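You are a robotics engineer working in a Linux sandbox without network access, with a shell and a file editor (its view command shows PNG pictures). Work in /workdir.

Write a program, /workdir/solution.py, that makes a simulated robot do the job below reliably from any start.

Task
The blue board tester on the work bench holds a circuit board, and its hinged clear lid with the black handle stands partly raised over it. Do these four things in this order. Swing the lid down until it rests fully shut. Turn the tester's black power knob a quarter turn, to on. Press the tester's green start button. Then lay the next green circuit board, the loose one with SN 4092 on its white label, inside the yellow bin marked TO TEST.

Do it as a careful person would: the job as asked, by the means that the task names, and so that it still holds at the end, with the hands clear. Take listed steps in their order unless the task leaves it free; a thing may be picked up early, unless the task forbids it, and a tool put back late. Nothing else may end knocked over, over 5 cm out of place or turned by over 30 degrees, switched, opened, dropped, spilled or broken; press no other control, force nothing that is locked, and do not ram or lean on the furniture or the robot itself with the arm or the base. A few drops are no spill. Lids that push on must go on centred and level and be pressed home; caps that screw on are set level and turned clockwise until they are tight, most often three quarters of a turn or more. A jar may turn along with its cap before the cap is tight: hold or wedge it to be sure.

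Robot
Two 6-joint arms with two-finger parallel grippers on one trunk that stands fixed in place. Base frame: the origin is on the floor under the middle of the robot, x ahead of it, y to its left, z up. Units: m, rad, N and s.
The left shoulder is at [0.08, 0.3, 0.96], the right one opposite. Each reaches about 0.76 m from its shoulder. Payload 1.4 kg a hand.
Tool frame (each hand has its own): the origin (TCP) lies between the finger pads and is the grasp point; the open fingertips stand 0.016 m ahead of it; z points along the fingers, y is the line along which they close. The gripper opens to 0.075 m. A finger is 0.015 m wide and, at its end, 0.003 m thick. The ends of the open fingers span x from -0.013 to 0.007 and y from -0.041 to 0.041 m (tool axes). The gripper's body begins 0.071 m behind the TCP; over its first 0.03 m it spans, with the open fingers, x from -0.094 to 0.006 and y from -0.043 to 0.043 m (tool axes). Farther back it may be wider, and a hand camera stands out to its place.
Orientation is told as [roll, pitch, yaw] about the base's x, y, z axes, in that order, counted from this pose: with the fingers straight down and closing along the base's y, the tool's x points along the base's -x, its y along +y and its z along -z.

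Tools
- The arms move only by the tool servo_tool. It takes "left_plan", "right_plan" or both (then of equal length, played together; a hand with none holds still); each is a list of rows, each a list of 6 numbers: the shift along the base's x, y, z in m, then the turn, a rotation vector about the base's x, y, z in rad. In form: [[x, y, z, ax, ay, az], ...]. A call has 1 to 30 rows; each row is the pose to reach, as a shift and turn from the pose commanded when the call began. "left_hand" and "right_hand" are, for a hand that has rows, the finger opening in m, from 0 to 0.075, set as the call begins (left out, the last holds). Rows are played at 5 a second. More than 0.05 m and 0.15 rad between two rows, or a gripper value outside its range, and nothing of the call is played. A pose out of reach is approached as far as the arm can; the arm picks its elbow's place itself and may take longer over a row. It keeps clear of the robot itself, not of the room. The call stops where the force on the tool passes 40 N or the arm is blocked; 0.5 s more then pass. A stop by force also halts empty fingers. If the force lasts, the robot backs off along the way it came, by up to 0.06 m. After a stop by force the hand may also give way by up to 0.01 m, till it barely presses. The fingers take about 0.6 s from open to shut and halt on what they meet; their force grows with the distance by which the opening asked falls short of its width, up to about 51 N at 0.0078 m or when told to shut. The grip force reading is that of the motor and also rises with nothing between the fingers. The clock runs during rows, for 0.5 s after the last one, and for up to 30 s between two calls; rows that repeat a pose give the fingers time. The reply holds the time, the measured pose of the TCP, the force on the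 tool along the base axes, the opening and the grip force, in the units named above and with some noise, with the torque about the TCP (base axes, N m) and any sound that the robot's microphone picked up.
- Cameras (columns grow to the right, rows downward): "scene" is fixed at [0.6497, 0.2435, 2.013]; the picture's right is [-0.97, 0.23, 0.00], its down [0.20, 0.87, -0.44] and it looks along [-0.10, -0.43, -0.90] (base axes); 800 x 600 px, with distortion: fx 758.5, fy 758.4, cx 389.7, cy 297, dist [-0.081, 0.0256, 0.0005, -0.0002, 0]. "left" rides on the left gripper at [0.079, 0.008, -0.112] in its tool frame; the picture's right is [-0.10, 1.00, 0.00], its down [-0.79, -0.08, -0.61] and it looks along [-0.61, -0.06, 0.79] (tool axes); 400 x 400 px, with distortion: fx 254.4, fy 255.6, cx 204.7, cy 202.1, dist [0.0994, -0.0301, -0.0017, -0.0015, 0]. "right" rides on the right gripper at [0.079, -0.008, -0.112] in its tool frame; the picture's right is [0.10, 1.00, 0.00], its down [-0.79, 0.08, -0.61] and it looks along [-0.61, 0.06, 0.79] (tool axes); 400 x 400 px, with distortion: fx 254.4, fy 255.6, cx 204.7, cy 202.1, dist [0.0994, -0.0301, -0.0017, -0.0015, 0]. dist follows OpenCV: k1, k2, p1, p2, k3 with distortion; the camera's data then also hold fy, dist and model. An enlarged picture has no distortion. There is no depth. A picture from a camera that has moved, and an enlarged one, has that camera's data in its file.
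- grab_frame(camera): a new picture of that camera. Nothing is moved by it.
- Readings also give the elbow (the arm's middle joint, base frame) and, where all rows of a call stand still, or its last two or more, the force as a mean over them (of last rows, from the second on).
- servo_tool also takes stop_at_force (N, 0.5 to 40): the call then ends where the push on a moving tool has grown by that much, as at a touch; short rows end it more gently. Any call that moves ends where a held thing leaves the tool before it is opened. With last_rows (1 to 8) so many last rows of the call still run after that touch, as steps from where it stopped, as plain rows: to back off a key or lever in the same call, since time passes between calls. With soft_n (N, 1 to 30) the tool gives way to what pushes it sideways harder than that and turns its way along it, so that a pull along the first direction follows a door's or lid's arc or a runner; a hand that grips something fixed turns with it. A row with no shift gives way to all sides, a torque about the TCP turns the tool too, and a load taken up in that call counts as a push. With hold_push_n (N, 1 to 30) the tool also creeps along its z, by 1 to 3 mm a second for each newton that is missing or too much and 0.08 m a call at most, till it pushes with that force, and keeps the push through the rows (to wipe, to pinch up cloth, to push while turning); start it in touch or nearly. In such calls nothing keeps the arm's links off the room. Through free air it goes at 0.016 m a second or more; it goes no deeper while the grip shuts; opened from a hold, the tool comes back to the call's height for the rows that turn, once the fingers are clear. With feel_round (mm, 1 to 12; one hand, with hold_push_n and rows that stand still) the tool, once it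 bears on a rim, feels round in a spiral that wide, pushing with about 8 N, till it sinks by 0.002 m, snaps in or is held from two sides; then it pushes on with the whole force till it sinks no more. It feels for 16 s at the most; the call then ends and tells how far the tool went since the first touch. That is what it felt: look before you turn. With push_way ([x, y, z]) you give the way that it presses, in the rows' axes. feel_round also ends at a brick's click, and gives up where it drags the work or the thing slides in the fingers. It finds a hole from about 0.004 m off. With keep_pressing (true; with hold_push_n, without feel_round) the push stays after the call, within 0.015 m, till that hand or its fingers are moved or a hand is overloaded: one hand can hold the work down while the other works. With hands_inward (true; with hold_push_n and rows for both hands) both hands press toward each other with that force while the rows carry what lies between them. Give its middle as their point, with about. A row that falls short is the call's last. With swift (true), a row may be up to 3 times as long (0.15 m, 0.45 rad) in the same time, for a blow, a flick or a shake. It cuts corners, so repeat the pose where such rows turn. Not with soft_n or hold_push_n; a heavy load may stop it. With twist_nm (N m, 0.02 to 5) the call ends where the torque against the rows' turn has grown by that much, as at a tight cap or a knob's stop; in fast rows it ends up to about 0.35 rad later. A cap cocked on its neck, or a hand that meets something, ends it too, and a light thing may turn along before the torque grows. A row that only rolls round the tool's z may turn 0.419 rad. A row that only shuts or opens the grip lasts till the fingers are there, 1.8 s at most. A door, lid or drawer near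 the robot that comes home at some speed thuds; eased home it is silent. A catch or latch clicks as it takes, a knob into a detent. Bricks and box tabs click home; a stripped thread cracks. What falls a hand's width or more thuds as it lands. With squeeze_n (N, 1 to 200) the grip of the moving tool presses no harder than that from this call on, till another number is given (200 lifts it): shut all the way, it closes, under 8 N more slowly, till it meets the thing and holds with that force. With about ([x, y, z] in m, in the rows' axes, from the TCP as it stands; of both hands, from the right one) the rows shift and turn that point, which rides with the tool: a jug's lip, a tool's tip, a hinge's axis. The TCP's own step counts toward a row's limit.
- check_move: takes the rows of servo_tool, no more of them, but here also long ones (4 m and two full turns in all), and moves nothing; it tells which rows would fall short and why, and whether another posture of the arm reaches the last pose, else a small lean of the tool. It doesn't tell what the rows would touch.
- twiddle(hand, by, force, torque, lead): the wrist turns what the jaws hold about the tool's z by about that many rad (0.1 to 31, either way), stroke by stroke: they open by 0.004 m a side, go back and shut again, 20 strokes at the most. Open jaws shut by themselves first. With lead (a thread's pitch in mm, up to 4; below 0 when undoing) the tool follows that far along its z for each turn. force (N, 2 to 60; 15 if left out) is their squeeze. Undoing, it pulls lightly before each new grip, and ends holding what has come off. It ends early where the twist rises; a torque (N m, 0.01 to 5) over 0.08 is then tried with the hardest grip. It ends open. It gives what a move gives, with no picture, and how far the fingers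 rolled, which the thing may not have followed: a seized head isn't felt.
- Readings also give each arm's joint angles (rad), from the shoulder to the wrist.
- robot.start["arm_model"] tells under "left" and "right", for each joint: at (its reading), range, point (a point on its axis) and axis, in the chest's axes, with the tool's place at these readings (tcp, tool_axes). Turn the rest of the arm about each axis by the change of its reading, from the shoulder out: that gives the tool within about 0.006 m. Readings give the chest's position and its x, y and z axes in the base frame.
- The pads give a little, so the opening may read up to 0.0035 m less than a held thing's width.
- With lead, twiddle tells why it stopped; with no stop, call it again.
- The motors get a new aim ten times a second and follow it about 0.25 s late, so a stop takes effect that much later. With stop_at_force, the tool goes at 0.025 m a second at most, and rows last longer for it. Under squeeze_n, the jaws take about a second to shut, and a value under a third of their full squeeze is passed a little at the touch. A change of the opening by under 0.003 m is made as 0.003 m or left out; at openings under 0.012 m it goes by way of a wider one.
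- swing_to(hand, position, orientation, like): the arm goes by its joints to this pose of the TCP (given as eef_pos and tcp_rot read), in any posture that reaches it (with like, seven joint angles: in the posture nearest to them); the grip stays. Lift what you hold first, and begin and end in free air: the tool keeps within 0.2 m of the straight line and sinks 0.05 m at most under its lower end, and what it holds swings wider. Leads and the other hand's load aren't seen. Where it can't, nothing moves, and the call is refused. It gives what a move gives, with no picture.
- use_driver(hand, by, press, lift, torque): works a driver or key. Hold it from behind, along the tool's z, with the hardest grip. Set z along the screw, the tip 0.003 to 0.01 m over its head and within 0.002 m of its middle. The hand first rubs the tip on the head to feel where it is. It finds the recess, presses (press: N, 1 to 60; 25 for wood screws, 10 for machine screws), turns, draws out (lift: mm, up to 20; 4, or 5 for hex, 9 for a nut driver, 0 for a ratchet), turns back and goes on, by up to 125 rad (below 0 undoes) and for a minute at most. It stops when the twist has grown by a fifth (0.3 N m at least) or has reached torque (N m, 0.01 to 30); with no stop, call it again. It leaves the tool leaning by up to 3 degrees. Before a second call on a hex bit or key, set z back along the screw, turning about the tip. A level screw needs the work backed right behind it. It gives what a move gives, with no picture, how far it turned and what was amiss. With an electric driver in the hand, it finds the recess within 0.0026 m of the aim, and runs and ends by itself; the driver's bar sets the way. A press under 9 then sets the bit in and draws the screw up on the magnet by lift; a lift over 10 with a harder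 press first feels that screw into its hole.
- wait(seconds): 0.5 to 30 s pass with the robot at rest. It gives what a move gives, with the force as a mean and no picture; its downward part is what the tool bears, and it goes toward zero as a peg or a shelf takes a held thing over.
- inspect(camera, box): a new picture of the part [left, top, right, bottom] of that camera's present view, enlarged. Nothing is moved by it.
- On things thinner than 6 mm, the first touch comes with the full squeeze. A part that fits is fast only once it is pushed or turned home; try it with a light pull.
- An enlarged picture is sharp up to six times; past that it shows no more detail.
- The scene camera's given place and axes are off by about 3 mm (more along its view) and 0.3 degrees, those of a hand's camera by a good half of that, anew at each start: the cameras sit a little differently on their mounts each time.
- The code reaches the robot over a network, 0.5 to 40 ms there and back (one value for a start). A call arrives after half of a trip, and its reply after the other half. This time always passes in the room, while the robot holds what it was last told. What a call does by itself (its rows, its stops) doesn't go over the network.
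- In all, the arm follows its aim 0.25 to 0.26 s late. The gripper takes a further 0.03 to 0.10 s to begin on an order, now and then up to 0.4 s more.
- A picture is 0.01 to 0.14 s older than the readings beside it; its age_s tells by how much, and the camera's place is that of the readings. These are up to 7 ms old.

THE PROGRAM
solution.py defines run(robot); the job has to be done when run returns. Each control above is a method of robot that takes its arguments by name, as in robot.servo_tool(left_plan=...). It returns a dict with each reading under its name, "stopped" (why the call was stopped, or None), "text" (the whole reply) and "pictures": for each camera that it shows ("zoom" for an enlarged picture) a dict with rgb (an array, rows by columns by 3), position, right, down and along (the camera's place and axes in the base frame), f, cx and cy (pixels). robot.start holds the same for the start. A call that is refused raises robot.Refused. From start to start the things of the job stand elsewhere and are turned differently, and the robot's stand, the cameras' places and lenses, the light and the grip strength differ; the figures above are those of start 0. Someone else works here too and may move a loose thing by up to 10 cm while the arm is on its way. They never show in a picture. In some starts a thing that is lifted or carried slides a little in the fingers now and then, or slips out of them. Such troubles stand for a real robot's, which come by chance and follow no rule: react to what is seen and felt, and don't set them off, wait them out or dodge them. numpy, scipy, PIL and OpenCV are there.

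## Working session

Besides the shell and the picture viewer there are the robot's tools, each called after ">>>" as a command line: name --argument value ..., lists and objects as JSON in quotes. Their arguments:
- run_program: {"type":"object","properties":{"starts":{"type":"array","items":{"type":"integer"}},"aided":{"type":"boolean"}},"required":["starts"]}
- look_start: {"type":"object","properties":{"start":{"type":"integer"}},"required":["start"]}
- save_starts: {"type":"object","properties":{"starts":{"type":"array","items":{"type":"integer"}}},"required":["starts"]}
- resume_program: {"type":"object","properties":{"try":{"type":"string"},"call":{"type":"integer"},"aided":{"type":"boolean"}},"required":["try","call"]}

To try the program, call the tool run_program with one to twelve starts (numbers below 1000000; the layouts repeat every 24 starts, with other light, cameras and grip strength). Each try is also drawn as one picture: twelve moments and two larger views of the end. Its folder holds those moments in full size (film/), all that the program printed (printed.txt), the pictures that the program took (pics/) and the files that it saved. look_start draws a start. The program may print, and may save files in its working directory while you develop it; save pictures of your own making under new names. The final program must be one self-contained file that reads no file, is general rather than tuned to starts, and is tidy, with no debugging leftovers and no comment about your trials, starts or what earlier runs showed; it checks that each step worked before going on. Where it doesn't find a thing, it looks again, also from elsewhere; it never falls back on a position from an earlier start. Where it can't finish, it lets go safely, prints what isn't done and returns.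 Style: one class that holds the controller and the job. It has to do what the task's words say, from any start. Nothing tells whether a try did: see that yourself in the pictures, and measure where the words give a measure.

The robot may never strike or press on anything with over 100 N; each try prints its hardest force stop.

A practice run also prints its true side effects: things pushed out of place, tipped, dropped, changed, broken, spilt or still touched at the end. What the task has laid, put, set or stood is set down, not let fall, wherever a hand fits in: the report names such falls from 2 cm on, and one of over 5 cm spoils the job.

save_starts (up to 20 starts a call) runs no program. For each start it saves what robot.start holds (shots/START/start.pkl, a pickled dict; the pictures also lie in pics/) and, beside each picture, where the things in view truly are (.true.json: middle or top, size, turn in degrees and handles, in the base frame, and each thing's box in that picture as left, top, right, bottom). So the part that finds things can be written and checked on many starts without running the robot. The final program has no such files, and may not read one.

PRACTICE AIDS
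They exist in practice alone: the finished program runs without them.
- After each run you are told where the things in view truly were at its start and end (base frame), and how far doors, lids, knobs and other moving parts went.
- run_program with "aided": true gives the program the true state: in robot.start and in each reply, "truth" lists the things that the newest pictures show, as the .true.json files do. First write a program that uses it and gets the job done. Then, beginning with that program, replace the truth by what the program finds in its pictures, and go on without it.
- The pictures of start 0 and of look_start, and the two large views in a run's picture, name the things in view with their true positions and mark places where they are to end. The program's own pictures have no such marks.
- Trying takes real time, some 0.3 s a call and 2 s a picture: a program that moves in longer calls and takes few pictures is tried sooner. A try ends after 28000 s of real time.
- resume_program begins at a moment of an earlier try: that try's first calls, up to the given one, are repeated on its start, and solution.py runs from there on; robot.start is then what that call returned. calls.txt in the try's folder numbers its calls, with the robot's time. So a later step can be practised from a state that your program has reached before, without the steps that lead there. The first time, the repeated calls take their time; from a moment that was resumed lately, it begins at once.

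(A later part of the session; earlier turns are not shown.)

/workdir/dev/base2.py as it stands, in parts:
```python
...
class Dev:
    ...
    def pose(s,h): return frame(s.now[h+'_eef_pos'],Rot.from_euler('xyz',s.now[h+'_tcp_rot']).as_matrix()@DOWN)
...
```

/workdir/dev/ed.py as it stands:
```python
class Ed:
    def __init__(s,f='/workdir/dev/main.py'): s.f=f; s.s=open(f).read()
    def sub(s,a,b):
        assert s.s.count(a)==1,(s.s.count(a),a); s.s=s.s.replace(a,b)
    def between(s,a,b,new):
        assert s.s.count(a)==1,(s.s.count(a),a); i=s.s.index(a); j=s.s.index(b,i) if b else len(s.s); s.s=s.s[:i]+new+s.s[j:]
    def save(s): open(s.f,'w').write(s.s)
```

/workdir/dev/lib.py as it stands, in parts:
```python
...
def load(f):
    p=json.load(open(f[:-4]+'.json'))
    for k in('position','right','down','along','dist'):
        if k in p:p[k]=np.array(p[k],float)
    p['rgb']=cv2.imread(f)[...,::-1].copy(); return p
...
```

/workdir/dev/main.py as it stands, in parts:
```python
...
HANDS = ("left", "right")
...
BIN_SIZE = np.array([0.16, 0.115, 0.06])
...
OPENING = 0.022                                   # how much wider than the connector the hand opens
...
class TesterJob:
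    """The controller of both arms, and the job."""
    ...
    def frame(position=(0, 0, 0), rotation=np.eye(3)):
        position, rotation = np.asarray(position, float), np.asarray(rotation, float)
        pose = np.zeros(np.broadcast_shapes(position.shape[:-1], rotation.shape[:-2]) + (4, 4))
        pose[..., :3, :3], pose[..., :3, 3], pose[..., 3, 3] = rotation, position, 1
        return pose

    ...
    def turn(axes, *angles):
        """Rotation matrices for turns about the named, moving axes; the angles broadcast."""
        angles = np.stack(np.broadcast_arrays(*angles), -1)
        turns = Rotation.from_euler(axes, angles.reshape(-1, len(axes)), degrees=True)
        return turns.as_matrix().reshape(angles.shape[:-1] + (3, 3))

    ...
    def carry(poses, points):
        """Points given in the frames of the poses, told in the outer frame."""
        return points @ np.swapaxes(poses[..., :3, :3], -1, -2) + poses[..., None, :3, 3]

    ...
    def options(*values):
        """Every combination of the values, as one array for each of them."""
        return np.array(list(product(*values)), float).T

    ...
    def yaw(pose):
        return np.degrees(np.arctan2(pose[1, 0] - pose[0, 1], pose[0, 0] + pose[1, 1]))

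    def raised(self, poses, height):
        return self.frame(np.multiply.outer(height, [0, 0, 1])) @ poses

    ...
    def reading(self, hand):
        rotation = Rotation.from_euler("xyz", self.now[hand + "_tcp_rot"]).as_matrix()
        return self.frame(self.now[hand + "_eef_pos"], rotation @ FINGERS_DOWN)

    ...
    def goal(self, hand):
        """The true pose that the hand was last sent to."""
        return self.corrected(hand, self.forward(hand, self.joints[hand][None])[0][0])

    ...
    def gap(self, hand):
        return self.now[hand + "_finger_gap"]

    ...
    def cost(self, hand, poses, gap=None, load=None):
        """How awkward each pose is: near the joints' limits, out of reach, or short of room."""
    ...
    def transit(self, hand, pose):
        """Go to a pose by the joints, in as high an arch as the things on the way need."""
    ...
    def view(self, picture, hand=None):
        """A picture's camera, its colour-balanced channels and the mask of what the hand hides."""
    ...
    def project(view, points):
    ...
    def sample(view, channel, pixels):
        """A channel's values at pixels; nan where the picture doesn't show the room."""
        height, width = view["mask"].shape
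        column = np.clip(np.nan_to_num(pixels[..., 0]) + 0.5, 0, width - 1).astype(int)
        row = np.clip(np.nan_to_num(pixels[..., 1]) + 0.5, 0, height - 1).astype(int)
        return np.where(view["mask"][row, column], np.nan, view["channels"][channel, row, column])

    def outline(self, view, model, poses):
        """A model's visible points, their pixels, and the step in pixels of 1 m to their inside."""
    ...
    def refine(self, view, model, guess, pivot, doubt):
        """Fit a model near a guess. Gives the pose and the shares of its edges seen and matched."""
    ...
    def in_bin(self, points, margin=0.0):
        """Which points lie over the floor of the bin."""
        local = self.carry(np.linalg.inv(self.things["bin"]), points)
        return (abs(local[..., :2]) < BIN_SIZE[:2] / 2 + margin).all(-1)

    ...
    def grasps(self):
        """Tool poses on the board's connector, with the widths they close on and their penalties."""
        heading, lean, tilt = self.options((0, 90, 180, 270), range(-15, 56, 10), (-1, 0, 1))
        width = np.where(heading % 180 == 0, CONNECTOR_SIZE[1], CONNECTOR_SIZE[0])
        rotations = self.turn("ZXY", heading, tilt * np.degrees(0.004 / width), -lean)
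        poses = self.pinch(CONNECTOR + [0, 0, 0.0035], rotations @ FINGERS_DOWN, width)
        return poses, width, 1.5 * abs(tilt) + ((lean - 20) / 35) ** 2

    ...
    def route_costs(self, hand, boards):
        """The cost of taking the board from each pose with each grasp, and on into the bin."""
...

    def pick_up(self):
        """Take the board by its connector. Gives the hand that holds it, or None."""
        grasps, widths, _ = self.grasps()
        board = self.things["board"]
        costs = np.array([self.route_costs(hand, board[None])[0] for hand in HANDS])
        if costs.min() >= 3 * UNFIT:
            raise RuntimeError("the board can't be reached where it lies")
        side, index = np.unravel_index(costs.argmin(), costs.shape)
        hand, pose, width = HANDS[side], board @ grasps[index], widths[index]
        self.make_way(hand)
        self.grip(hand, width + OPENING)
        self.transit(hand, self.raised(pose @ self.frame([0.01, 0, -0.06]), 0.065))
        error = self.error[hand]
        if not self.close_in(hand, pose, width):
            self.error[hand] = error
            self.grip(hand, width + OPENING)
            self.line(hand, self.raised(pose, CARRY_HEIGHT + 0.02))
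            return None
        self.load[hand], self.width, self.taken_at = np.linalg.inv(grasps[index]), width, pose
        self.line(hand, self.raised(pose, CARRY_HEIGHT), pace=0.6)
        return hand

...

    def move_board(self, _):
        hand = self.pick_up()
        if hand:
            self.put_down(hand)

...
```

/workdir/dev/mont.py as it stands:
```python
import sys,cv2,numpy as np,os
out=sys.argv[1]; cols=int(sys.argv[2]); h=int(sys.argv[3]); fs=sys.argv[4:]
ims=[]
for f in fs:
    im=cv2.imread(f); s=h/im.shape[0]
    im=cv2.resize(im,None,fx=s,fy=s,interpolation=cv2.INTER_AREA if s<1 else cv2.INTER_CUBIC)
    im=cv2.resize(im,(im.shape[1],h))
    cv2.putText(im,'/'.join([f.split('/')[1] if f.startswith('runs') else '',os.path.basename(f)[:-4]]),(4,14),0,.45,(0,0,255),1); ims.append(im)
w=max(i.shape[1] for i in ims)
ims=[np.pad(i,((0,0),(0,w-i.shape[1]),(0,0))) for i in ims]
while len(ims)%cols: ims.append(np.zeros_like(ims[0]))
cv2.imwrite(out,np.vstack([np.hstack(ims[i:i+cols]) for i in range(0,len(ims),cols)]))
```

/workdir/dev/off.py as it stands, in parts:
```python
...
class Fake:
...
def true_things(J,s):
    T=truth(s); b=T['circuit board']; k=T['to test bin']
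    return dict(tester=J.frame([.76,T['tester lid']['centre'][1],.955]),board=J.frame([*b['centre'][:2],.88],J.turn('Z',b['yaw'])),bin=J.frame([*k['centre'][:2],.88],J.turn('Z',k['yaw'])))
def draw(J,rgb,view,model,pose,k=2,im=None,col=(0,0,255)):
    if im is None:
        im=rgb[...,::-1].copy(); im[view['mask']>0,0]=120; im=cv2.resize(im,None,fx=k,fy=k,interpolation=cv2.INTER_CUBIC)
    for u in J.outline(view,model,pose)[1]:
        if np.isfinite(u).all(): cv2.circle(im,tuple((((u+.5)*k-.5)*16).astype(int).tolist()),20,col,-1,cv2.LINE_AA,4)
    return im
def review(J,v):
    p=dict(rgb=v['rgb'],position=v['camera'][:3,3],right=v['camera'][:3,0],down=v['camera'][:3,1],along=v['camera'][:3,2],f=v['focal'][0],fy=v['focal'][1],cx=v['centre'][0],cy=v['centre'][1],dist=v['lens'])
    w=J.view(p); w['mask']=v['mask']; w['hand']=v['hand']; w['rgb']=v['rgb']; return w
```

View /workdir/runs/016_start44/film.png

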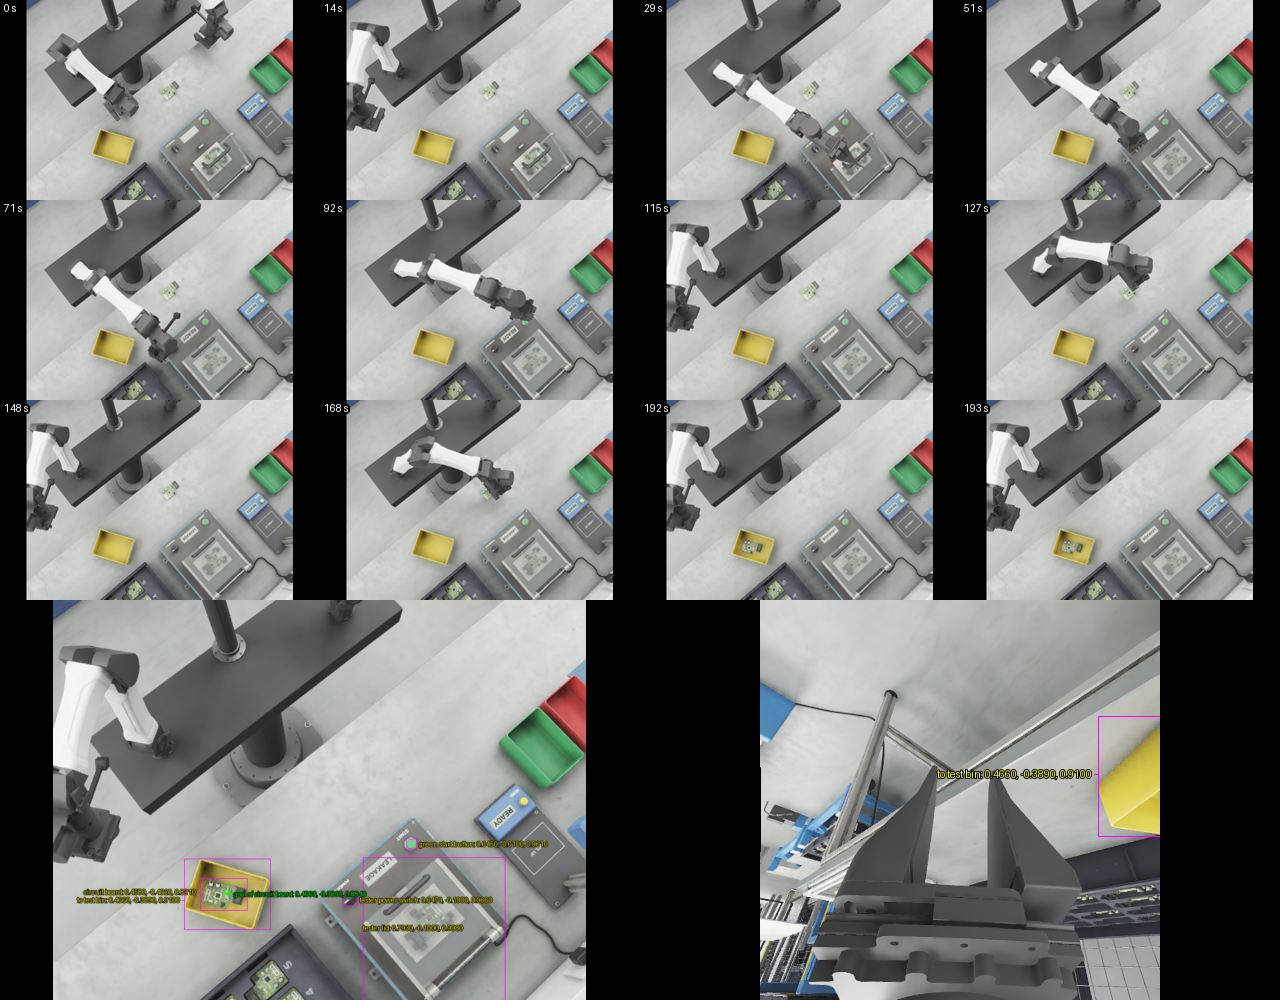

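```bash
cd /workdir; grep -n -A14 "FIT 24" runs/016_start44/log.txt | cut -c1-230; grep -n "row 6" runs/016_start44/calls.txt | cut -c1-600; grep -n -B6 -A16 "ERROR False" runs/016_start47/log.txt | cut -c1-200; grep "FIT.* bin" runs/016_start33/log.txt; grep "FIT.* board None" runs/016_start27/log.txt; grep "tester right" runs/016_start43/log.txt | cut -c1-150
```

```text
86: 131.4   FIT 24 board right seen 0.66 m 0.97 d [-2.1  0.4  1.4] [0.0 0.3 0.2] at [437.1 -19.1 888.7] -3.1
87- 131.4   ERROR True [ 0.0  5.0 10.3] [-0.0 -0.6 -0.9]
88- 134.1 r line/close_in n 7 p [421.1  16.9 924.0] err [-0.3  0.8  0.2] r0.4 F [-1  0  1] gap 39.9    
89- 134.1   SLACK [[-5, -21, -14, -5, -6, -4], [5, 14, 6, 10, 1, 4]]
90- 135.8 r line/close_in n 6 p [421.6  16.2 913.6] err [0.2 0.1 3.8] r0.1 F [4 2 6] gap 39.9    
91- 138.7 r grip/close_in n 6 p [422.1  16.4 911.1] err [0.7 0.3 1.3] r0.3 F [-3 -1  2] gap 17.5    
92- 141.1 r line/pick_up n 10 p [421.2  16.4 953.4] err [-0.1 -0.0  0.0] r0.1 F [-1  0  0] gap 0.0  stopped in row 6 (right hand): the held thing left the tool; the commanded pose is now the measured one  
93- 147.4 r transit/park n 29 p [ 212.3 -482.9 1023.0] err [-2.0  0.8  3.9] r0.6 F [1 0 2] gap 0.0    
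94- 148.2   FIT 25 bin None seen 1.00 m 0.96 d [2.1 1.2 0.3] [-0.0  0.1  0.6] at [ 471.7 -388.8  887.8] -146.3
95- 148.2   FIT 26 board None seen 0.78 m 0.99 d [ 1.3  1.2 -0.0] [-0.0  0.0 -0.6] at [432.2 -16.8 887.4] -3.3
96- 153.0 r grip/pick_up n 6 p [ 211.8 -482.8 1022.4] err [-2.5  0.9  3.3] r0.6 F [ 2 -2  2] gap 39.9    
97- 159.1 r transit/pick_up n 28 p [ 392.8    6.1 1028.1] err [-2.3  0.0 -0.7] r0.6 F [-4 -5 -3] gap 39.9    
98- 159.1   FIT 27 board right seen 0.78 m 0.94 d [-4.8  1.2 -1.3] [ 0.0 -0.5  0.1] at [428.5 -15.5 886.5] -3.1
99- 159.1   FIT 28 board right seen 0.78 m 0.93 d [-1.7 -0.4 -1.4] [-0.1 -0.6  0.5] at [428.6 -15.5 886.4] -3.2
100- 159.1   ERROR True [ 4.9  3.8 11.5] [-0.1 -0.2 -1.0]
52-  84.4   DISPLAY 0.24 
53-  89.0 r grip/press_start n 6 p [ 505.4 -176.8 1074.8] err [-1.9  1.7  1.8] r0.5 F [3 0 1] gap 0.0    
54-  92.2 r transit/come_down n 13 p [ 638.4  -14.7 1067.7] err [-0.4  0.7  1.9] r0.2 F [-5 -3 -1] gap 0.0    
55-  94.0 r line/come_down n 6 p [ 638.5  -15.5 1049.8] err [-0.3 -0.1 -1.0] r0.2 F [8 3 2] gap 0.0    
56-  94.0   SLACK [[-3, -16, -14, -6, -7, -6], [5, 13, 4, 10, 5, 2]]
57-  94.0   FIT 15 tester right seen 0.35 m 0.65 d [-6.7 -3.8  5.5] [-0.8  0.7  0.6] at [ 756.5 -104.2  967.8] 0.8
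58:  94.0   ERROR False [ 2.2 -3.7  5.6] [-4.2 -0.3  1.7]
59-  96.1 r line/come_down n 6 p [ 639.3  -14.0 1025.6] err [ 0.5  1.4 -0.2] r0.3 F [7 3 2] gap 0.0    
60-  96.1   SLACK [[-3, -26, -14, -20, -7, -6], [5, 13, 24, 10, 5, 2]]
61-  96.1   FIT 16 tester right seen 0.51 m 0.81 d [ 0.6 -0.5  3.6] [-0.1  0.7 -0.3] at [ 762.9 -101.6  965.0] -0.1
62-  96.1   ERROR True [ 1.7 -3.2  2.0] [-4.2 -1.0  2.0]
63-  98.4 r line/come_down n 7 p [ 638.3  -17.4 1001.6] err [-0.6 -2.0  0.8] r0.5 F [0 1 1] gap 0.0    
64-  98.4   SLACK [[-1, -26, -14, 0, -7, -6], [5, 13, 0, 10, 5, 3]]
65- 100.1 r line/come_down n 6 p [638.4 -13.4 992.3] err [-0.5  2.0  1.5] r0.1 F [0 0 2] gap 0.0    
66- 102.5 r bear_down/press_start n 9 p [637.3 -16.3 978.7] err [22.3 11.1 61.1] r10.1 F [0 0 8] gap 0.0 click   
67- 105.0 r press_start/achieve n 10 p [ 639.6  -15.9 1059.6] err [ 0.7 -0.5  1.8] r0.1 F [3 1 2] gap 0.0 click   
68- 108.4 r transit/stand_by n 14 p [ 500.7 -173.7 1080.4] err [-3.0  0.4  7.6] r0.9 F [3 2 2] gap 0.0    
69- 108.4   FIT 17 tester right seen 1.00 m 0.87 d [ 0.2 -1.8 -3.2] [ 0.0 -0.5 -0.1] at [ 764.7 -102.4  961.7] 0.1
70- 108.4   ERROR True [ 1.4 -1.5  5.1] [-4.2 -0.5  2.1]
71- 108.4   ANGLE 18 pointer 90.0 score 2.95
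72- 108.4   DISPLAY 0.22 changed 0.29
73- 114.7 r transit/park n 24 p [ 214.0 -482.6 1025.4] err [-0.2  1.4  6.4] r1.6 F [ 2 -2  1] gap 0.0    
74- 115.5   FIT 19 bin None seen 1.00 m 1.00 d [-0.2 -1.0 -3.4] [-0.1 -0.1 -0.3] at [ 417.6 -186.6  884.4] 48.3
  13.8   FIT 2 bin None seen 1.00 m 0.70 d [ 0.3 -0.2 -4.2] [0.1 0.2 1.2] at [ 432.7 -400.2  876.0] 96.6
 115.6   FIT 19 bin None seen 1.00 m 0.75 d [ 0.1 -0.4 -5.0] [0.0 0.3 0.6] at [ 432.3 -400.1  875.2] -83.2
 162.2   FIT 27 bin None seen 1.00 m 0.77 d [ 0.0 -0.4 -4.9] [0.1 0.2 0.4] at [ 432.7 -400.1  875.3] -83.5
 116.4   FIT 20 board None seen 0.86 m 0.94 d [1.6 1.8 1.8] [-0.0 -0.0 -0.1] at [391.4  96.9 879.2] -40.2
 169.3   FIT 28 board None seen 0.78 m 0.72 d [-0.8  3.1 -1.9] [ 0.0 -0.0 -2.6] at [ 463.6 -232.6  879.5] -168.1
  22.5   FIT 4 tester right seen 1.00 m 0.88 d [-2.2 -5.4 -1.7] [-1.6 -0.2 -0.7] at [ 758.6 -106.7  952.5] -0.8
  44.2   FIT 6 tester right seen 1.00 m 0.90 d [ 0.8 -2.2 -0.1] [-0.1 -0.1 -0.0] at [760.4 -97.4 955.4] -0.0
  52.0   FIT 10 tester right seen 0.57 m 0.92 d [-0.8  4.0  3.1] [-0.3 -0.0  0.6] at [757.7 -90.1 958.0] 0.6
  54.0   FIT 11 tester right seen 0.58 m 0.92 d [ 0.2  0.8 -0.2] [ 0.0 -0.1 -0.1] at [759.8 -94.3 955.3] -0.1
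  82.0   FIT 12 tester right seen 1.00 m 0.88 d [-0.0 -2.6 -2.6] [ 0.4  0.1 -0.2] at [759.4 -97.7 952.8] -0.2
  91.7   FIT 15 tester right seen 0.36 m 0.66 d [-4.0 -1.4  5.5] [-0.5 -0.0  0.5] at [756.1 -96.1 961.6] 0.4
  93.7   FIT 16 tester right seen 0.50 m 0.85 d [ 3.8  2.7 -1.7] [ 0.6 -0.5 -0.8] at [762.6 -93.3 953.8] -0.8
 107.3   FIT 17 tester right seen 1.00 m 0.87 d [ 0.3 -3.2 -3.8] [-0.2  0.5 -0.2] at [759.0 -99.4 949.0] -0.2
```

```bash
cd /workdir; python3 dev/mont.py /tmp/a.jpg 3 430 runs/016_start33/fit_02_bin.jpg runs/016_start27/fit_28_board.jpg runs/016_start47/fit_15_tester.jpg runs/016_start32/fit_21_board.jpg runs/016_start32/fit_22_board.jpg runs/016_start28/fit_26_board.jpg; cat dev/p2.py; cat dev/p1.py
```

```text
from off import *
for s,h in((3,'right'),(11,'right'),(1,'left')):
    J=TesterJob(Fake(s)); J.things=true_things(J,s); J.error[h][2,3]=-.006
    print(s)
    for al in(0,30,60,90,104):
        for tilt in (0,8,15,22,29,36):
            lean=np.arange(-15,56,10.)
            p=J.things['tester']@J.pinch(KNOB+[0,0,.007],J.turn('ZXY',-al,tilt,-lean)@FINGERS_DOWN,.011)
            q,m=J.inverse(h,p); c=J.clearance(h,p)
            if (m<.002).any(): print('  al',al,'tilt',tilt,' '.join('%d:e%.2f r%.1f c%d'%(l,a[2],a[5],cc*1e3) for l,a,mm,cc in zip(lean,q,m,c) if mm<.002))
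            if (q[m<.002,2]>.8).any(): break
from off import *
for s in (3,0,2,11,1,5,7,4):
    J=TesterJob(Fake(s)); J.things=true_things(J,s); J.lid_angle=35; t0=time.time(); out=f'{s:2d} {J.things["tester"][1,3]:.2f}'
    for hand in HANDS: J.error[hand][2,3]=-.006
    for nm,f in(('lid',J.lid_paths),('knob',J.knob_paths),('btn',J.button_paths)):
        best=[]
        for h in HANDS:
            p,pen=f(h); c=J.cost(h,p).max(1)+pen; best.append((c.min(),h,c.argmin(),p[c.argmin()]))
        c,h,i,p=min(best,key=lambda b:b[0]); 
        o=dict(lid=J.options((95, 100, 105, 110), (70, 80, 90), (-35, 0, 35),(24,18,12)),knob=J.options((40, 47, 54), (-10, 5, 20, 35), (0, 10, 20, 27, 31, 35)),btn=J.options(range(20, 61, 5)))[nm][:,i]
        q=J.inverse(h,p)[0]
        out+=f' | {nm} {h[0]} {c:.1f} {o.astype(int)} elbow {q[:,2].min():.2f}'; J.lid_angle=0
    print(out,'%.1fs'%(time.time()-t0))
```

View /tmp/a.jpg

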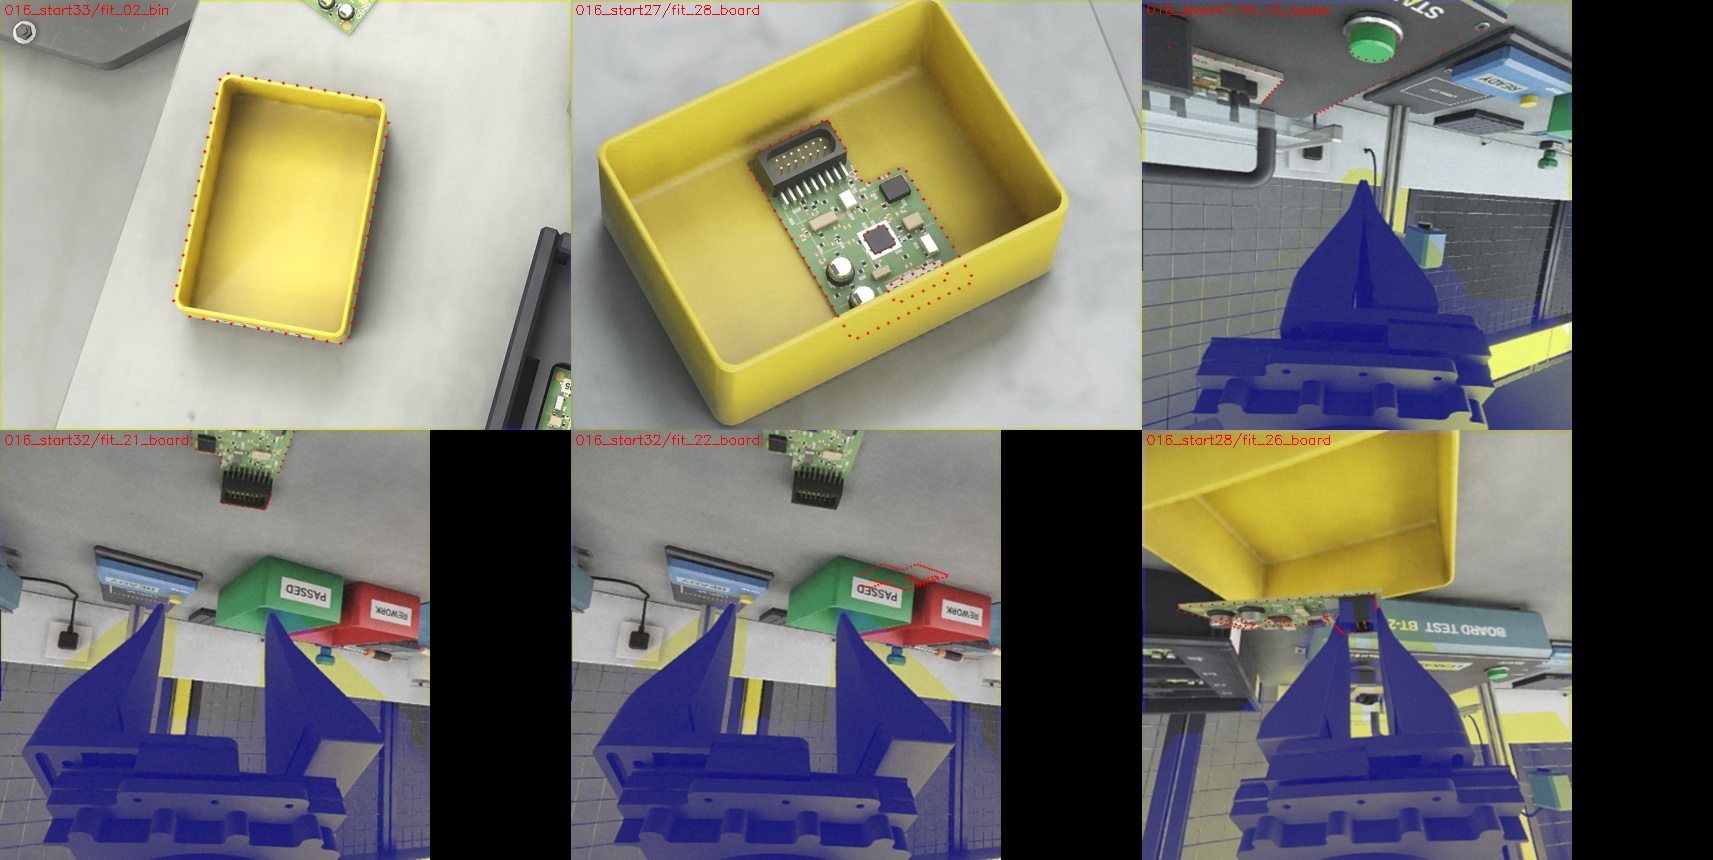

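```bash
cd /workdir/dev; python3 - <<'E'
from off import *
for s in range(24):
    J=TesterJob(Fake(s)); T=true_things(J,s); b,k,t=T['board'][:2,3],T['bin'][:2,3],T['tester'][:2,3]; c=J.scene['position']
    el=lambda p:np.degrees(np.arctan2(np.linalg.norm(c[:2]-p),c[2]-.88))
    print(s,'ty %.2f'%t[1],'board',(b*1e3).round(),'bin',(k*1e3).round(),'d %.0f'%(np.linalg.norm(b-k)*1e3),'cam',(np.array(c)*1e3).round(),'obl %.0f'%el(k),'sh',(J.chains['left']['points'][0]*1e3).round(), (J.reading('left')[:3,3]*1e3).round(),(J.reading('right')[:3,3]*1e3).round())
E
```

```text
0 ty -0.20 board [455.0 -80.0] bin [ 489.0 -267.0] d 190 cam [ 650.0  244.0 2013.0] obl 25 sh [ 60.0 300.0 919.0] [302.0 300.0 892.0] [ 292.0 -379.0  884.0]
1 ty 0.15 board [473.0  91.0] bin [ 446.0 -207.0] d 299 cam [ 498.0  195.0 1993.0] obl 20 sh [ 60.0 300.0 919.0] [299.0 242.0 885.0] [ 294.0 -378.0  885.0]
2 ty -0.15 board [464.0 135.0] bin [ 447.0 -153.0] d 289 cam [ 640.0  -68.0 2027.0] obl 10 sh [ 60.0 300.0 919.0] [300.0 246.0 885.0] [ 291.0 -377.0  884.0]
3 ty -0.25 board [385.0  92.0] bin [ 472.0 -235.0] d 338 cam [ 628.0  268.0 1973.0] obl 26 sh [ 60.0 300.0 919.0] [302.0 245.0 886.0] [ 293.0 -376.0  884.0]
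4 ty 0.15 board [472.0 261.0] bin [495.0  -8.0] d 270 cam [ 556.0  374.0 1951.0] obl 20 sh [ 60.0 300.0 919.0] [299.0 246.0 884.0] [ 299.0 -246.0  884.0]
5 ty 0.15 board [459.0 179.0] bin [391.0 -79.0] d 267 cam [ 170.0  112.0 1929.0] obl 16 sh [ 60.0 300.0 919.0] [299.0 244.0 885.0] [ 300.0 -245.0  884.0]
6 ty 0.15 board [445.0 292.0] bin [398.0  83.0] d 214 cam [ 608.0  326.0 1970.0] obl 16 sh [ 60.0 300.0 919.0] [295.0 376.0 885.0] [ 300.0 -245.0  884.0]
7 ty -0.20 board [ 434.0 -121.0] bin [ 387.0 -358.0] d 242 cam [ 480.0 -285.0 2035.0] obl 6 sh [ 60.0 300.0 919.0] [ 306.0  300.0 1033.0] [ 237.0 -464.0 1034.0]
8 ty -0.25 board [482.0 104.0] bin [ 492.0 -138.0] d 242 cam [ 712.0 -185.0 2002.0] obl 11 sh [ 60.0 300.0 919.0] [301.0 246.0 885.0] [ 300.0 -244.0  884.0]
9 ty -0.15 board [ 404.0 -228.0] bin [ 434.0 -404.0] d 179 cam [ 695.0 -198.0 2047.0] obl 16 sh [ 60.0 300.0 919.0] [300.0 245.0 885.0] [ 297.0 -245.0  884.0]
10 ty 0.15 board [379.0 255.0] bin [455.0 -76.0] d 340 cam [ 573.0  365.0 1943.0] obl 23 sh [ 60.0 300.0 919.0] [299.0 245.0 885.0] [ 299.0 -246.0  884.0]
11 ty -0.10 board [517.0 130.0] bin [ 472.0 -115.0] d 249 cam [ 795.0 -211.0 1921.0] obl 18 sh [ 60.0 300.0 919.0] [299.0 246.0 884.0] [ 298.0 -244.0  884.0]
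12 ty 0.15 board [372.0 -20.0] bin [525.0 -60.0] d 158 cam [ 421.0  -19.0 2001.0] obl 6 sh [ 60.0 300.0 919.0] [299.0 244.0 884.0] [ 300.0 -245.0  884.0]
13 ty -0.15 board [452.0 -45.0] bin [ 459.0 -219.0] d 174 cam [ 538.0  178.0 2003.0] obl 20 sh [ 60.0 300.0 919.0] [300.0 246.0 884.0] [ 294.0 -376.0  884.0]
14 ty -0.25 board [373.0 -72.0] bin [ 468.0 -288.0] d 236 cam [ 611.0  193.0 1999.0] obl 24 sh [ 60.0 300.0 919.0] [299.0 246.0 885.0] [ 292.0 -377.0  885.0]
15 ty -0.25 board [443.0  59.0] bin [ 529.0 -344.0] d 412 cam [ 534.0   16.0 2064.0] obl 17 sh [ 60.0 300.0 919.0] [301.0 246.0 885.0] [ 297.0 -245.0  885.0]
16 ty 0.15 board [538.0 377.0] bin [456.0 100.0] d 289 cam [ 184.0  226.0 1978.0] obl 15 sh [ 60.0 300.0 919.0] [299.0 246.0 884.0] [ 299.0 -246.0  884.0]
17 ty -0.25 board [519.0  53.0] bin [ 536.0 -167.0] d 221 cam [ 510.0  190.0 2010.0] obl 18 sh [ 60.0 300.0 919.0] [299.0 246.0 884.0] [ 299.0 -244.0  884.0]
18 ty 0.15 board [389.0 466.0] bin [464.0 111.0] d 363 cam [ 512.0  337.0 2064.0] obl 11 sh [ 60.0 300.0 919.0] [300.0 244.0 885.0] [ 299.0 -246.0  884.0]
19 ty -0.10 board [ 374.0 -186.0] bin [ 423.0 -493.0] d 311 cam [ 669.0 -298.0 2078.0] obl 15 sh [ 60.0 300.0 919.0] [299.0 246.0 885.0] [ 299.0 -244.0  885.0]
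20 ty -0.10 board [428.0 -17.0] bin [ 466.0 -389.0] d 374 cam [ 840.0 -200.0 2026.0] obl 20 sh [ 60.0 300.0 919.0] [303.0 299.0 886.0] [ 299.0 -244.0  884.0]
21 ty 0.35 board [432.0 202.0] bin [477.0  51.0] d 158 cam [ 826.0  167.0 2014.0] obl 18 sh [ 60.0 300.0 919.0] [299.0 244.0 885.0] [ 297.0 -247.0  884.0]
22 ty -0.25 board [510.0  19.0] bin [ 507.0 -230.0] d 249 cam [ 723.0  231.0 1972.0] obl 25 sh [ 60.0 300.0 919.0] [299.0 243.0 885.0] [ 301.0 -246.0  884.0]
23 ty -0.10 board [540.0  -2.0] bin [ 414.0 -184.0] d 221 cam [ 580.0  220.0 1974.0] obl 22 sh [ 60.0 300.0 919.0] [300.0 245.0 885.0] [ 293.0 -376.0  884.0]
```

```bash
cd /workdir/dev; python3 - <<'E'
from ed import Ed
e=Ed()
e.sub('''    def pick_up(self):
        """Take the board by its connector. Gives the hand that holds it, or None."""
''','''    def lookout(self, hand, pose):
        """A pose over a grasp, drawn back along the camera's axis as far as there is room."""
        back, height = self.options((0.06, 0.03, 0), (0.065, 0.085, 0.11))
        poses = self.raised(pose @ self.frame(np.outer(back, [0.5, 0, -0.85])), height)
        return poses[np.argmin(self.cost(hand, poses, self.gap(hand)) + 30 * (height - back))]

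    def pick_up(self, attempt):
        """Take the board by its connector. Gives the hand that holds it, or None."""
''')
e.sub('''        side, index = np.unravel_index''','''        costs += attempt * self.random.random(costs.shape)     # a retry may take another grasp
        side, index = np.unravel_index''')
e.sub('self.transit(hand, self.raised(pose @ self.frame([0.01, 0, -0.06]), 0.065))','self.transit(hand, self.lookout(hand, pose))')
e.sub('''    def move_board(self, _):
        hand = self.pick_up()''','''    def move_board(self, attempt):
        hand = self.pick_up(attempt)''')
e.save()
E
cat > p3.py <<'E'
from off import *
import sys
rng=np.random.default_rng(int(sys.argv[1])); N=int(sys.argv[2])
J=TesterJob(Fake(0)); C=np.linalg.inv(J.reading('right'))@J.view(J.robot.start['pictures']['right'])['camera']
cam=J.view(J.robot.start['pictures']['right'],'right')
g,w,_=J.grasps(); out=[]
for n in range(N):
    if n<24 and sys.argv[1]=='0': J.things=true_things(J,n)
    else:
        while 1:
            k=np.array([rng.uniform(.385,.54),rng.uniform(-.5,.15)]); b=np.array([rng.uniform(.365,.55),k[1]+rng.uniform(0,.42)])
            if np.linalg.norm(k-b)>.155 and -.3<b[1]<.5: break
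        ty=np.clip(round((k[1]+rng.uniform(-.05,.35))/.05)*.05,-.25,.35)
        J.things=dict(tester=J.frame([.76,ty,.955]),board=J.frame([*b,.88],J.turn('Z',rng.uniform(0,360))),bin=J.frame([*k,.88],J.turn('Z',rng.uniform(0,360))))
    B=J.things['board']; costs=np.array([J.route_costs(h,B[None])[0] for h in HANDS]); s,i=np.unravel_index(costs.argmin(),costs.shape); h=HANDS[s]; pose=B@g[i]
    J.now[h+'_finger_gap']=w[i]+OPENING
    def seen(p):
        v=dict(cam,camera=p@C); return np.isfinite(J.sample(v,0,J.outline(v,J.models['board'],B)[1])).mean()
    new=J.lookout(h,pose); old=J.raised(pose@J.frame([.01,0,-.06]),.065)
    out.append((costs.min(),seen(old),seen(new),seen(J.raised(pose,.03)),J.cost(h,new[None],J.gap(h))[0],J.cost(h,old[None],J.gap(h))[0]))
    if costs.min()>14 or out[-1][2]<.4 or out[-1][4]>5: print(n,h,'ty %.2f'%J.things['tester'][1,3],(B[:2,3]*1e3).round(),'%.0f'%J.yaw(B),(J.things['bin'][:2,3]*1e3).round(),'%.0f'%J.yaw(J.things['bin']),np.round(out[-1],2).tolist())
o=np.array(out); print('quantiles'); [print(q,np.round(np.quantile(o,q,axis=0),2).tolist()) for q in(0,.05,.5,.95,1)]
E
nproc; time (for i in 0 1 2; do OMP_NUM_THREADS=1 python3 p3.py $i 50 > /tmp/p3_$i.txt & done; wait); cat /tmp/p3_*.txt
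```

```text
2
quantiles
0 [2.28, 0.35, 0.56, 0.47, 0.0, 0.0]
0.05 [2.46, 0.57, 0.67, 0.57, 0.0, 0.0]
0.5 [3.39, 0.85, 0.85, 0.82, 0.01, 0.01]
0.95 [7.13, 0.86, 0.86, 0.86, 0.95, 3.99]
1 [13.46, 0.86, 0.86, 0.86, 1.36, 6.22]
quantiles
0 [2.27, 0.35, 0.56, 0.5, 0.0, 0.0]
0.05 [2.61, 0.55, 0.65, 0.57, 0.0, 0.0]
0.5 [3.6, 0.85, 0.85, 0.82, 0.01, 0.01]
0.95 [7.02, 0.86, 0.86, 0.85, 0.98, 2.48]
1 [10.38, 0.86, 0.86, 0.86, 1.43, 5.44]
7 left ty 0.00 [538.0 143.0] -138 [ 481.0 -172.0] -178 [18.7, 0.85, 0.85, 0.81, 0.01, 0.01]
13 left ty -0.05 [514.0 136.0] -75 [ 445.0 -210.0] 146 [15.2, 0.4, 0.62, 0.47, 0.02, 0.01]
quantiles
0 [2.61, 0.4, 0.62, 0.47, 0.0, 0.0]
0.05 [2.67, 0.78, 0.73, 0.64, 0.0, 0.0]
0.5 [3.82, 0.85, 0.85, 0.82, 0.01, 0.02]
0.95 [7.24, 0.86, 0.86, 0.86, 0.68, 3.68]
1 [18.7, 0.86, 0.86, 0.86, 0.94, 11.21]
real	1m40.167s
user	3m10.022s
sys	0m2.915s
```

```bash
cd /workdir/dev; python3 - <<'E'
from ed import Ed
e=Ed()
e.sub('''    def spot(self, name):''','''    def mask_bin(self, view, place):
        """Mask the bin in a view from above; for a place inside it, only its near walls."""
        corners = self.options((-0.5, 0.5), (-0.5, 0.5), (0, 1)).T * BIN_SIZE
        pixels = self.project(view, self.carry(self.things["bin"], corners)).astype(np.int32)
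        walls = cv2.fillConvexPoly(np.zeros_like(view["mask"]), cv2.convexHull(pixels), 1)
        if self.in_bin(place[None])[0]:
            cv2.fillConvexPoly(walls, cv2.convexHull(pixels[1::2]), 0)
        view["mask"] |= cv2.dilate(walls, np.ones((15, 15), np.uint8))

    def spot(self, name):''')
e.sub('''        doubt = np.array([0.003, 0.003, 0.03,''','''        if name == "board":
            self.mask_bin(view, guess[:3, 3])
        doubt = np.array([0.003, 0.003, 0.03,''')
e.sub('if seen < 0.5 or matched < 0.55:','if seen < (0.3 if name == "board" else 0.5) or matched < 0.55:')
e.save()
E
cat > v10.py <<'E'
from off import *
import glob
ims=[]
for d in sorted(glob.glob('../runs/01[3-6]_*')):
    s=int(d.split('start')[1]); J=TesterJob(Fake(s)); out=[]
    for f in sorted(glob.glob(d+'/fit_*.pkl'))[-1:]:
        F=pickle.load(open(f,'rb'))
        if F['name']!='board' or F['view']['hand']: continue
        J.things=F['things']; v=review(J,F['view']); a=J.refine(v,J.models['board'],F['guess'],F['pivot'],F['doubt'])
        J.mask_bin(v,F['guess'][:3,3]); b=J.refine(v,J.models['board'],F['guess'],F['pivot'],F['doubt'])
        print(s,'%.2f/%.2f>%.2f/%.2f'%(*a[1:],*b[1:]),end=' | ')
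        if a[2]<.85: ims.append(cv2.resize(draw(J,v['rgb'],v,J.models['board'],b[0],1),(500,375)))
print(v['rgb'].shape); cv2.imwrite('/tmp/a.jpg',np.hstack(ims[:3]))
E
python3 v10.py
cat > inject.py <<'E'

# ===== fault injection (practice only) =====
BINS=[(489,-267),(446,-207),(447,-153),(472,-235),(495,-8),(391,-79),(398,83),(387,-358),(492,-138),(434,-404),(455,-76),(472,-115),(525,-60),(459,-219),(468,-288),(529,-344),(456,100),(536,-167),(464,111),(423,-493),(466,-389),(477,51),(507,-230),(414,-184)]
class Faulty(Dev):
    def __init__(s, robot):
        super().__init__(robot)
        c=[t for t in robot.start['truth'] if t['name'] in ('to test bin',)][0]['centre']
        s.layout=int(np.argmin(np.linalg.norm(np.array(BINS)-np.array(c[:2])*1e3,axis=1))); s.fault=PLAN[s.layout]; s.n=0; print('FAULT',s.fault)
    def spot(s,name):
        if s.fault=='blind_'+name and s.n<2: s.n+=1; return False
        return super().spot(name)
    def pick_up(s,attempt):
        if s.fault=='binmoved' and not s.n: s.n=1; s.things['bin']=s.frame([0.0,-0.075,0])@s.things['bin']
        return super().pick_up(attempt)
    def bin_has_moved(s,hand):
        if s.fault=='raise_carry' and not s.n: s.n=1; raise RuntimeError('injected')
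        return super().bin_has_moved(hand)
    def grip(s,hand,gap,squeeze=200):
        super().grip(hand,gap,squeeze)
        if s.fault=='raise_knob' and not s.n and squeeze==15: s.n=1; raise RuntimeError('injected')
    def transit(s,hand,pose):
        if s.fault.startswith('drop') and s.load[hand] is not None and not s.n:
            s.n=1; a=s.goal(hand); want=float(s.fault[4:])/1e3; rot=Rotation.from_matrix(pose[:3,:3]@a[:3,:3].T).as_rotvec()
            for t in np.linspace(0,1,200):
                p=s.frame(a[:3,3]+t*(pose-a)[:3,3],Rotation.from_rotvec(t*rot).as_matrix()@a[:3,:3])
                m=s.carry(np.linalg.inv(s.things['bin'])@p@s.load[hand],np.array([[0,0,0.]]))[0]
                if (abs(m[:2])-BIN_SIZE[:2]/2).max()<want: break
            super().transit(hand,p); s.grip(hand,s.width+.006); s.grip(hand,0,25)
        super().transit(hand,pose)
def run(robot):
    d = Faulty(robot); d.run(); print('sim %.0f s real %.0f s' % (d.now['time'], time.time() - d.t0))
E
cat > inj.sh <<'E'
cd /workdir; (cat dev/main.py dev/hook.py dev/inject.py; echo "PLAN=$1") > solution.py; python3 -c "import ast;ast.parse(open('solution.py').read())"
E
bash inj.sh "{0:'blind_tester',1:'blind_bin',2:'blind_board',4:'binmoved',5:'raise_carry',7:'raise_knob',10:'drop25',13:'drop0',14:'drop-20',20:'drop10'}"
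```

```text
Traceback (most recent call last):
  File "/workdir/dev/v10.py", line 10, in <module>
    J.mask_bin(v,F['guess'][:3,3]); b=J.refine(v,J.models['board'],F['guess'],F['pivot'],F['doubt'])
    ~~~~~~~~~~^^^^^^^^^^^^^^^^^^^^
  File "/workdir/dev/main.py", line 620, in mask_bin
    cv2.fillConvexPoly(walls, cv2.convexHull(pixels[1::2]), 0)
                              ~~~~~~~~~~~~~~^^^^^^^^^^^^^^
cv2.error: OpenCV(4.12.0) /io/opencv/modules/imgproc/src/convhull.cpp:143: error: (-215:Assertion failed) total >= 0 && (depth == CV_32F || depth == CV_32S) in function 'convexHull'
```

View /tmp/a.jpg

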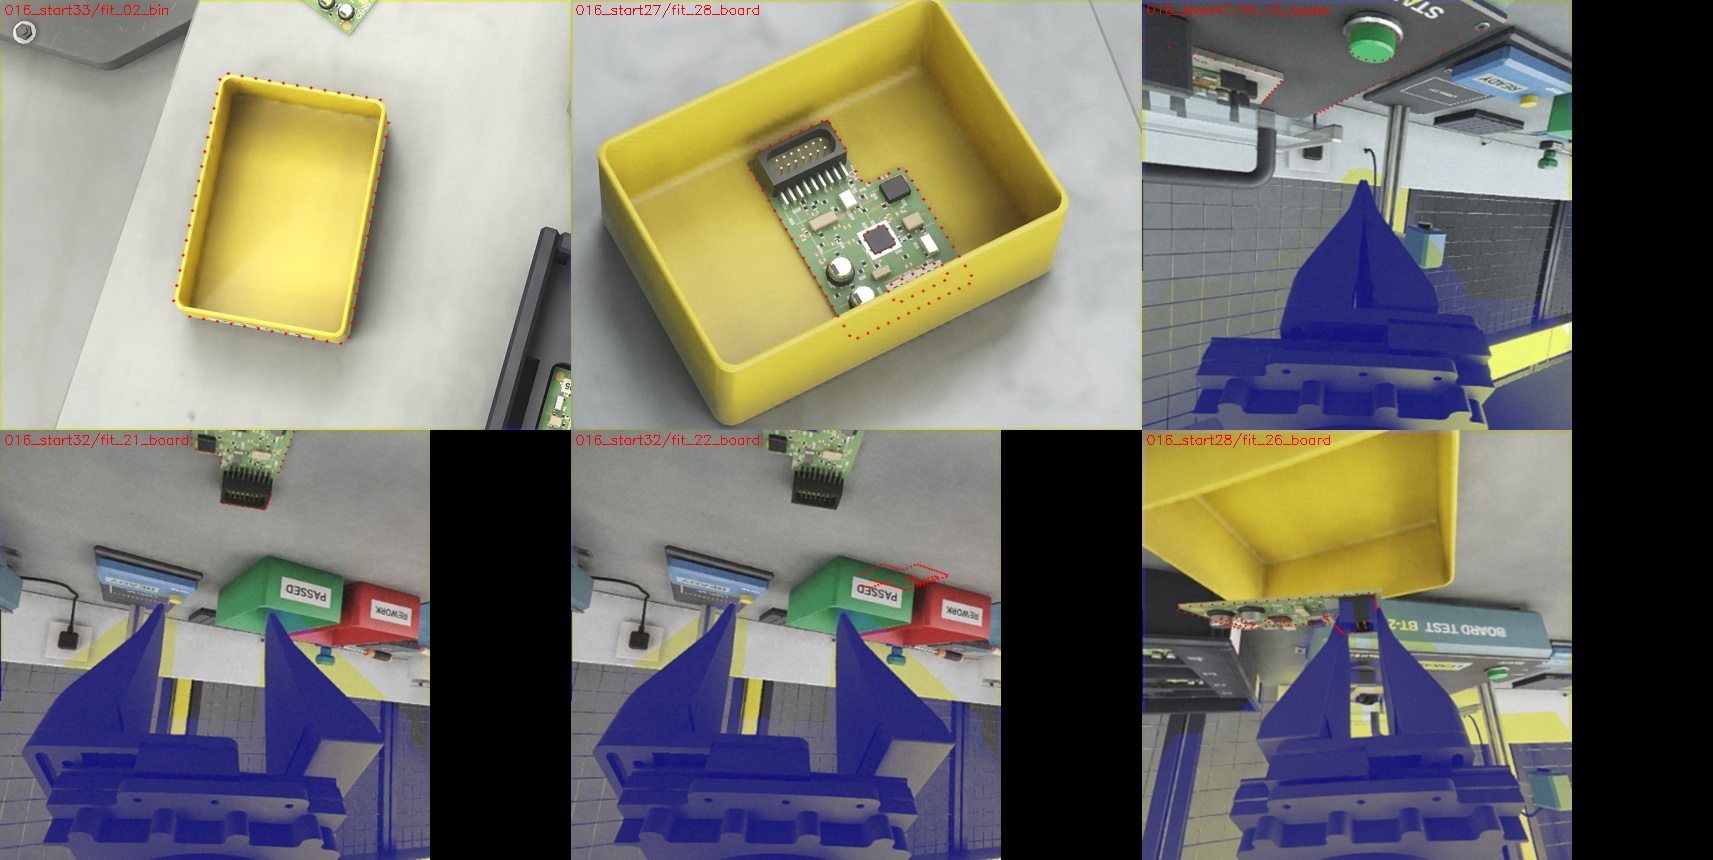

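```bash
cd /workdir/dev; python3 - <<'E'
from ed import Ed
e=Ed()
e.sub('cv2.convexHull(pixels[1::2]), 0)','cv2.convexHull(pixels[corners[:, 2] > 0]), 0)')
e.sub('''        self.command[hand] = commands[-1]
''','''        self.command[hand] = commands[-1]
        if self.gap(hand) < self.width / 2:
            self.load[hand] = None
''')
e.sub('''        if self.gap(hand) < self.width / 2:
            self.load[hand] = None
            return False
''','''        if self.load[hand] is None:
            return False
''')
e.sub('raise RuntimeError("the arm was blocked on its way")','raise RuntimeError(self.now["stopped"])')
e.save()
E
python3 v10.py; bash inj.sh "{0:'blind_tester',1:'blind_bin',2:'blind_board',4:'binmoved',5:'raise_carry',7:'raise_knob',10:'drop25',13:'drop0',14:'drop-20',20:'drop10'}"
```

```text
1 0.86/0.92>0.73/0.93 | 11 0.78/0.99>0.78/0.99 | 15 0.86/0.96>0.86/0.96 | 17 0.78/0.99>0.78/0.99 | 2 0.86/0.90>0.86/0.90 | 22 0.78/0.94>0.72/0.93 | 10 0.86/0.97>0.86/0.97 | 12 0.78/0.99>0.78/0.99 | 13 0.86/0.98>0.86/0.98 | 14 0.78/1.00>0.78/1.00 | 4 0.86/0.97>0.80/0.98 | 5 0.78/0.99>0.78/0.99 | 6 0.78/0.83>0.60/1.00 | 7 0.86/0.97>0.86/0.97 | 8 0.78/0.93>0.78/0.93 | 9 0.86/0.96>0.86/0.96 | 16 0.86/0.94>0.86/0.94 | 18 0.78/0.98>0.78/0.98 | 21 0.78/0.99>0.78/0.99 | 24 0.78/1.00>0.78/1.00 | 37 0.78/0.98>0.78/0.98 | 25 0.78/0.95>0.78/0.95 | 26 0.78/0.99>0.78/0.99 | 27 0.78/0.72>0.47/1.00 | 28 0.86/0.84>0.75/0.91 | 29 0.78/1.00>0.66/1.00 | 30 0.78/0.96>0.78/0.96 | 31 0.86/0.94>0.86/0.94 | 32 0.86/0.88>0.77/0.97 | 33 0.78/1.00>0.66/1.00 | 43 0.78/0.91>0.78/0.91 | 44 0.86/0.96>0.86/0.96 | 47 0.78/1.00>0.78/1.00 | (602, 800, 3)
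```

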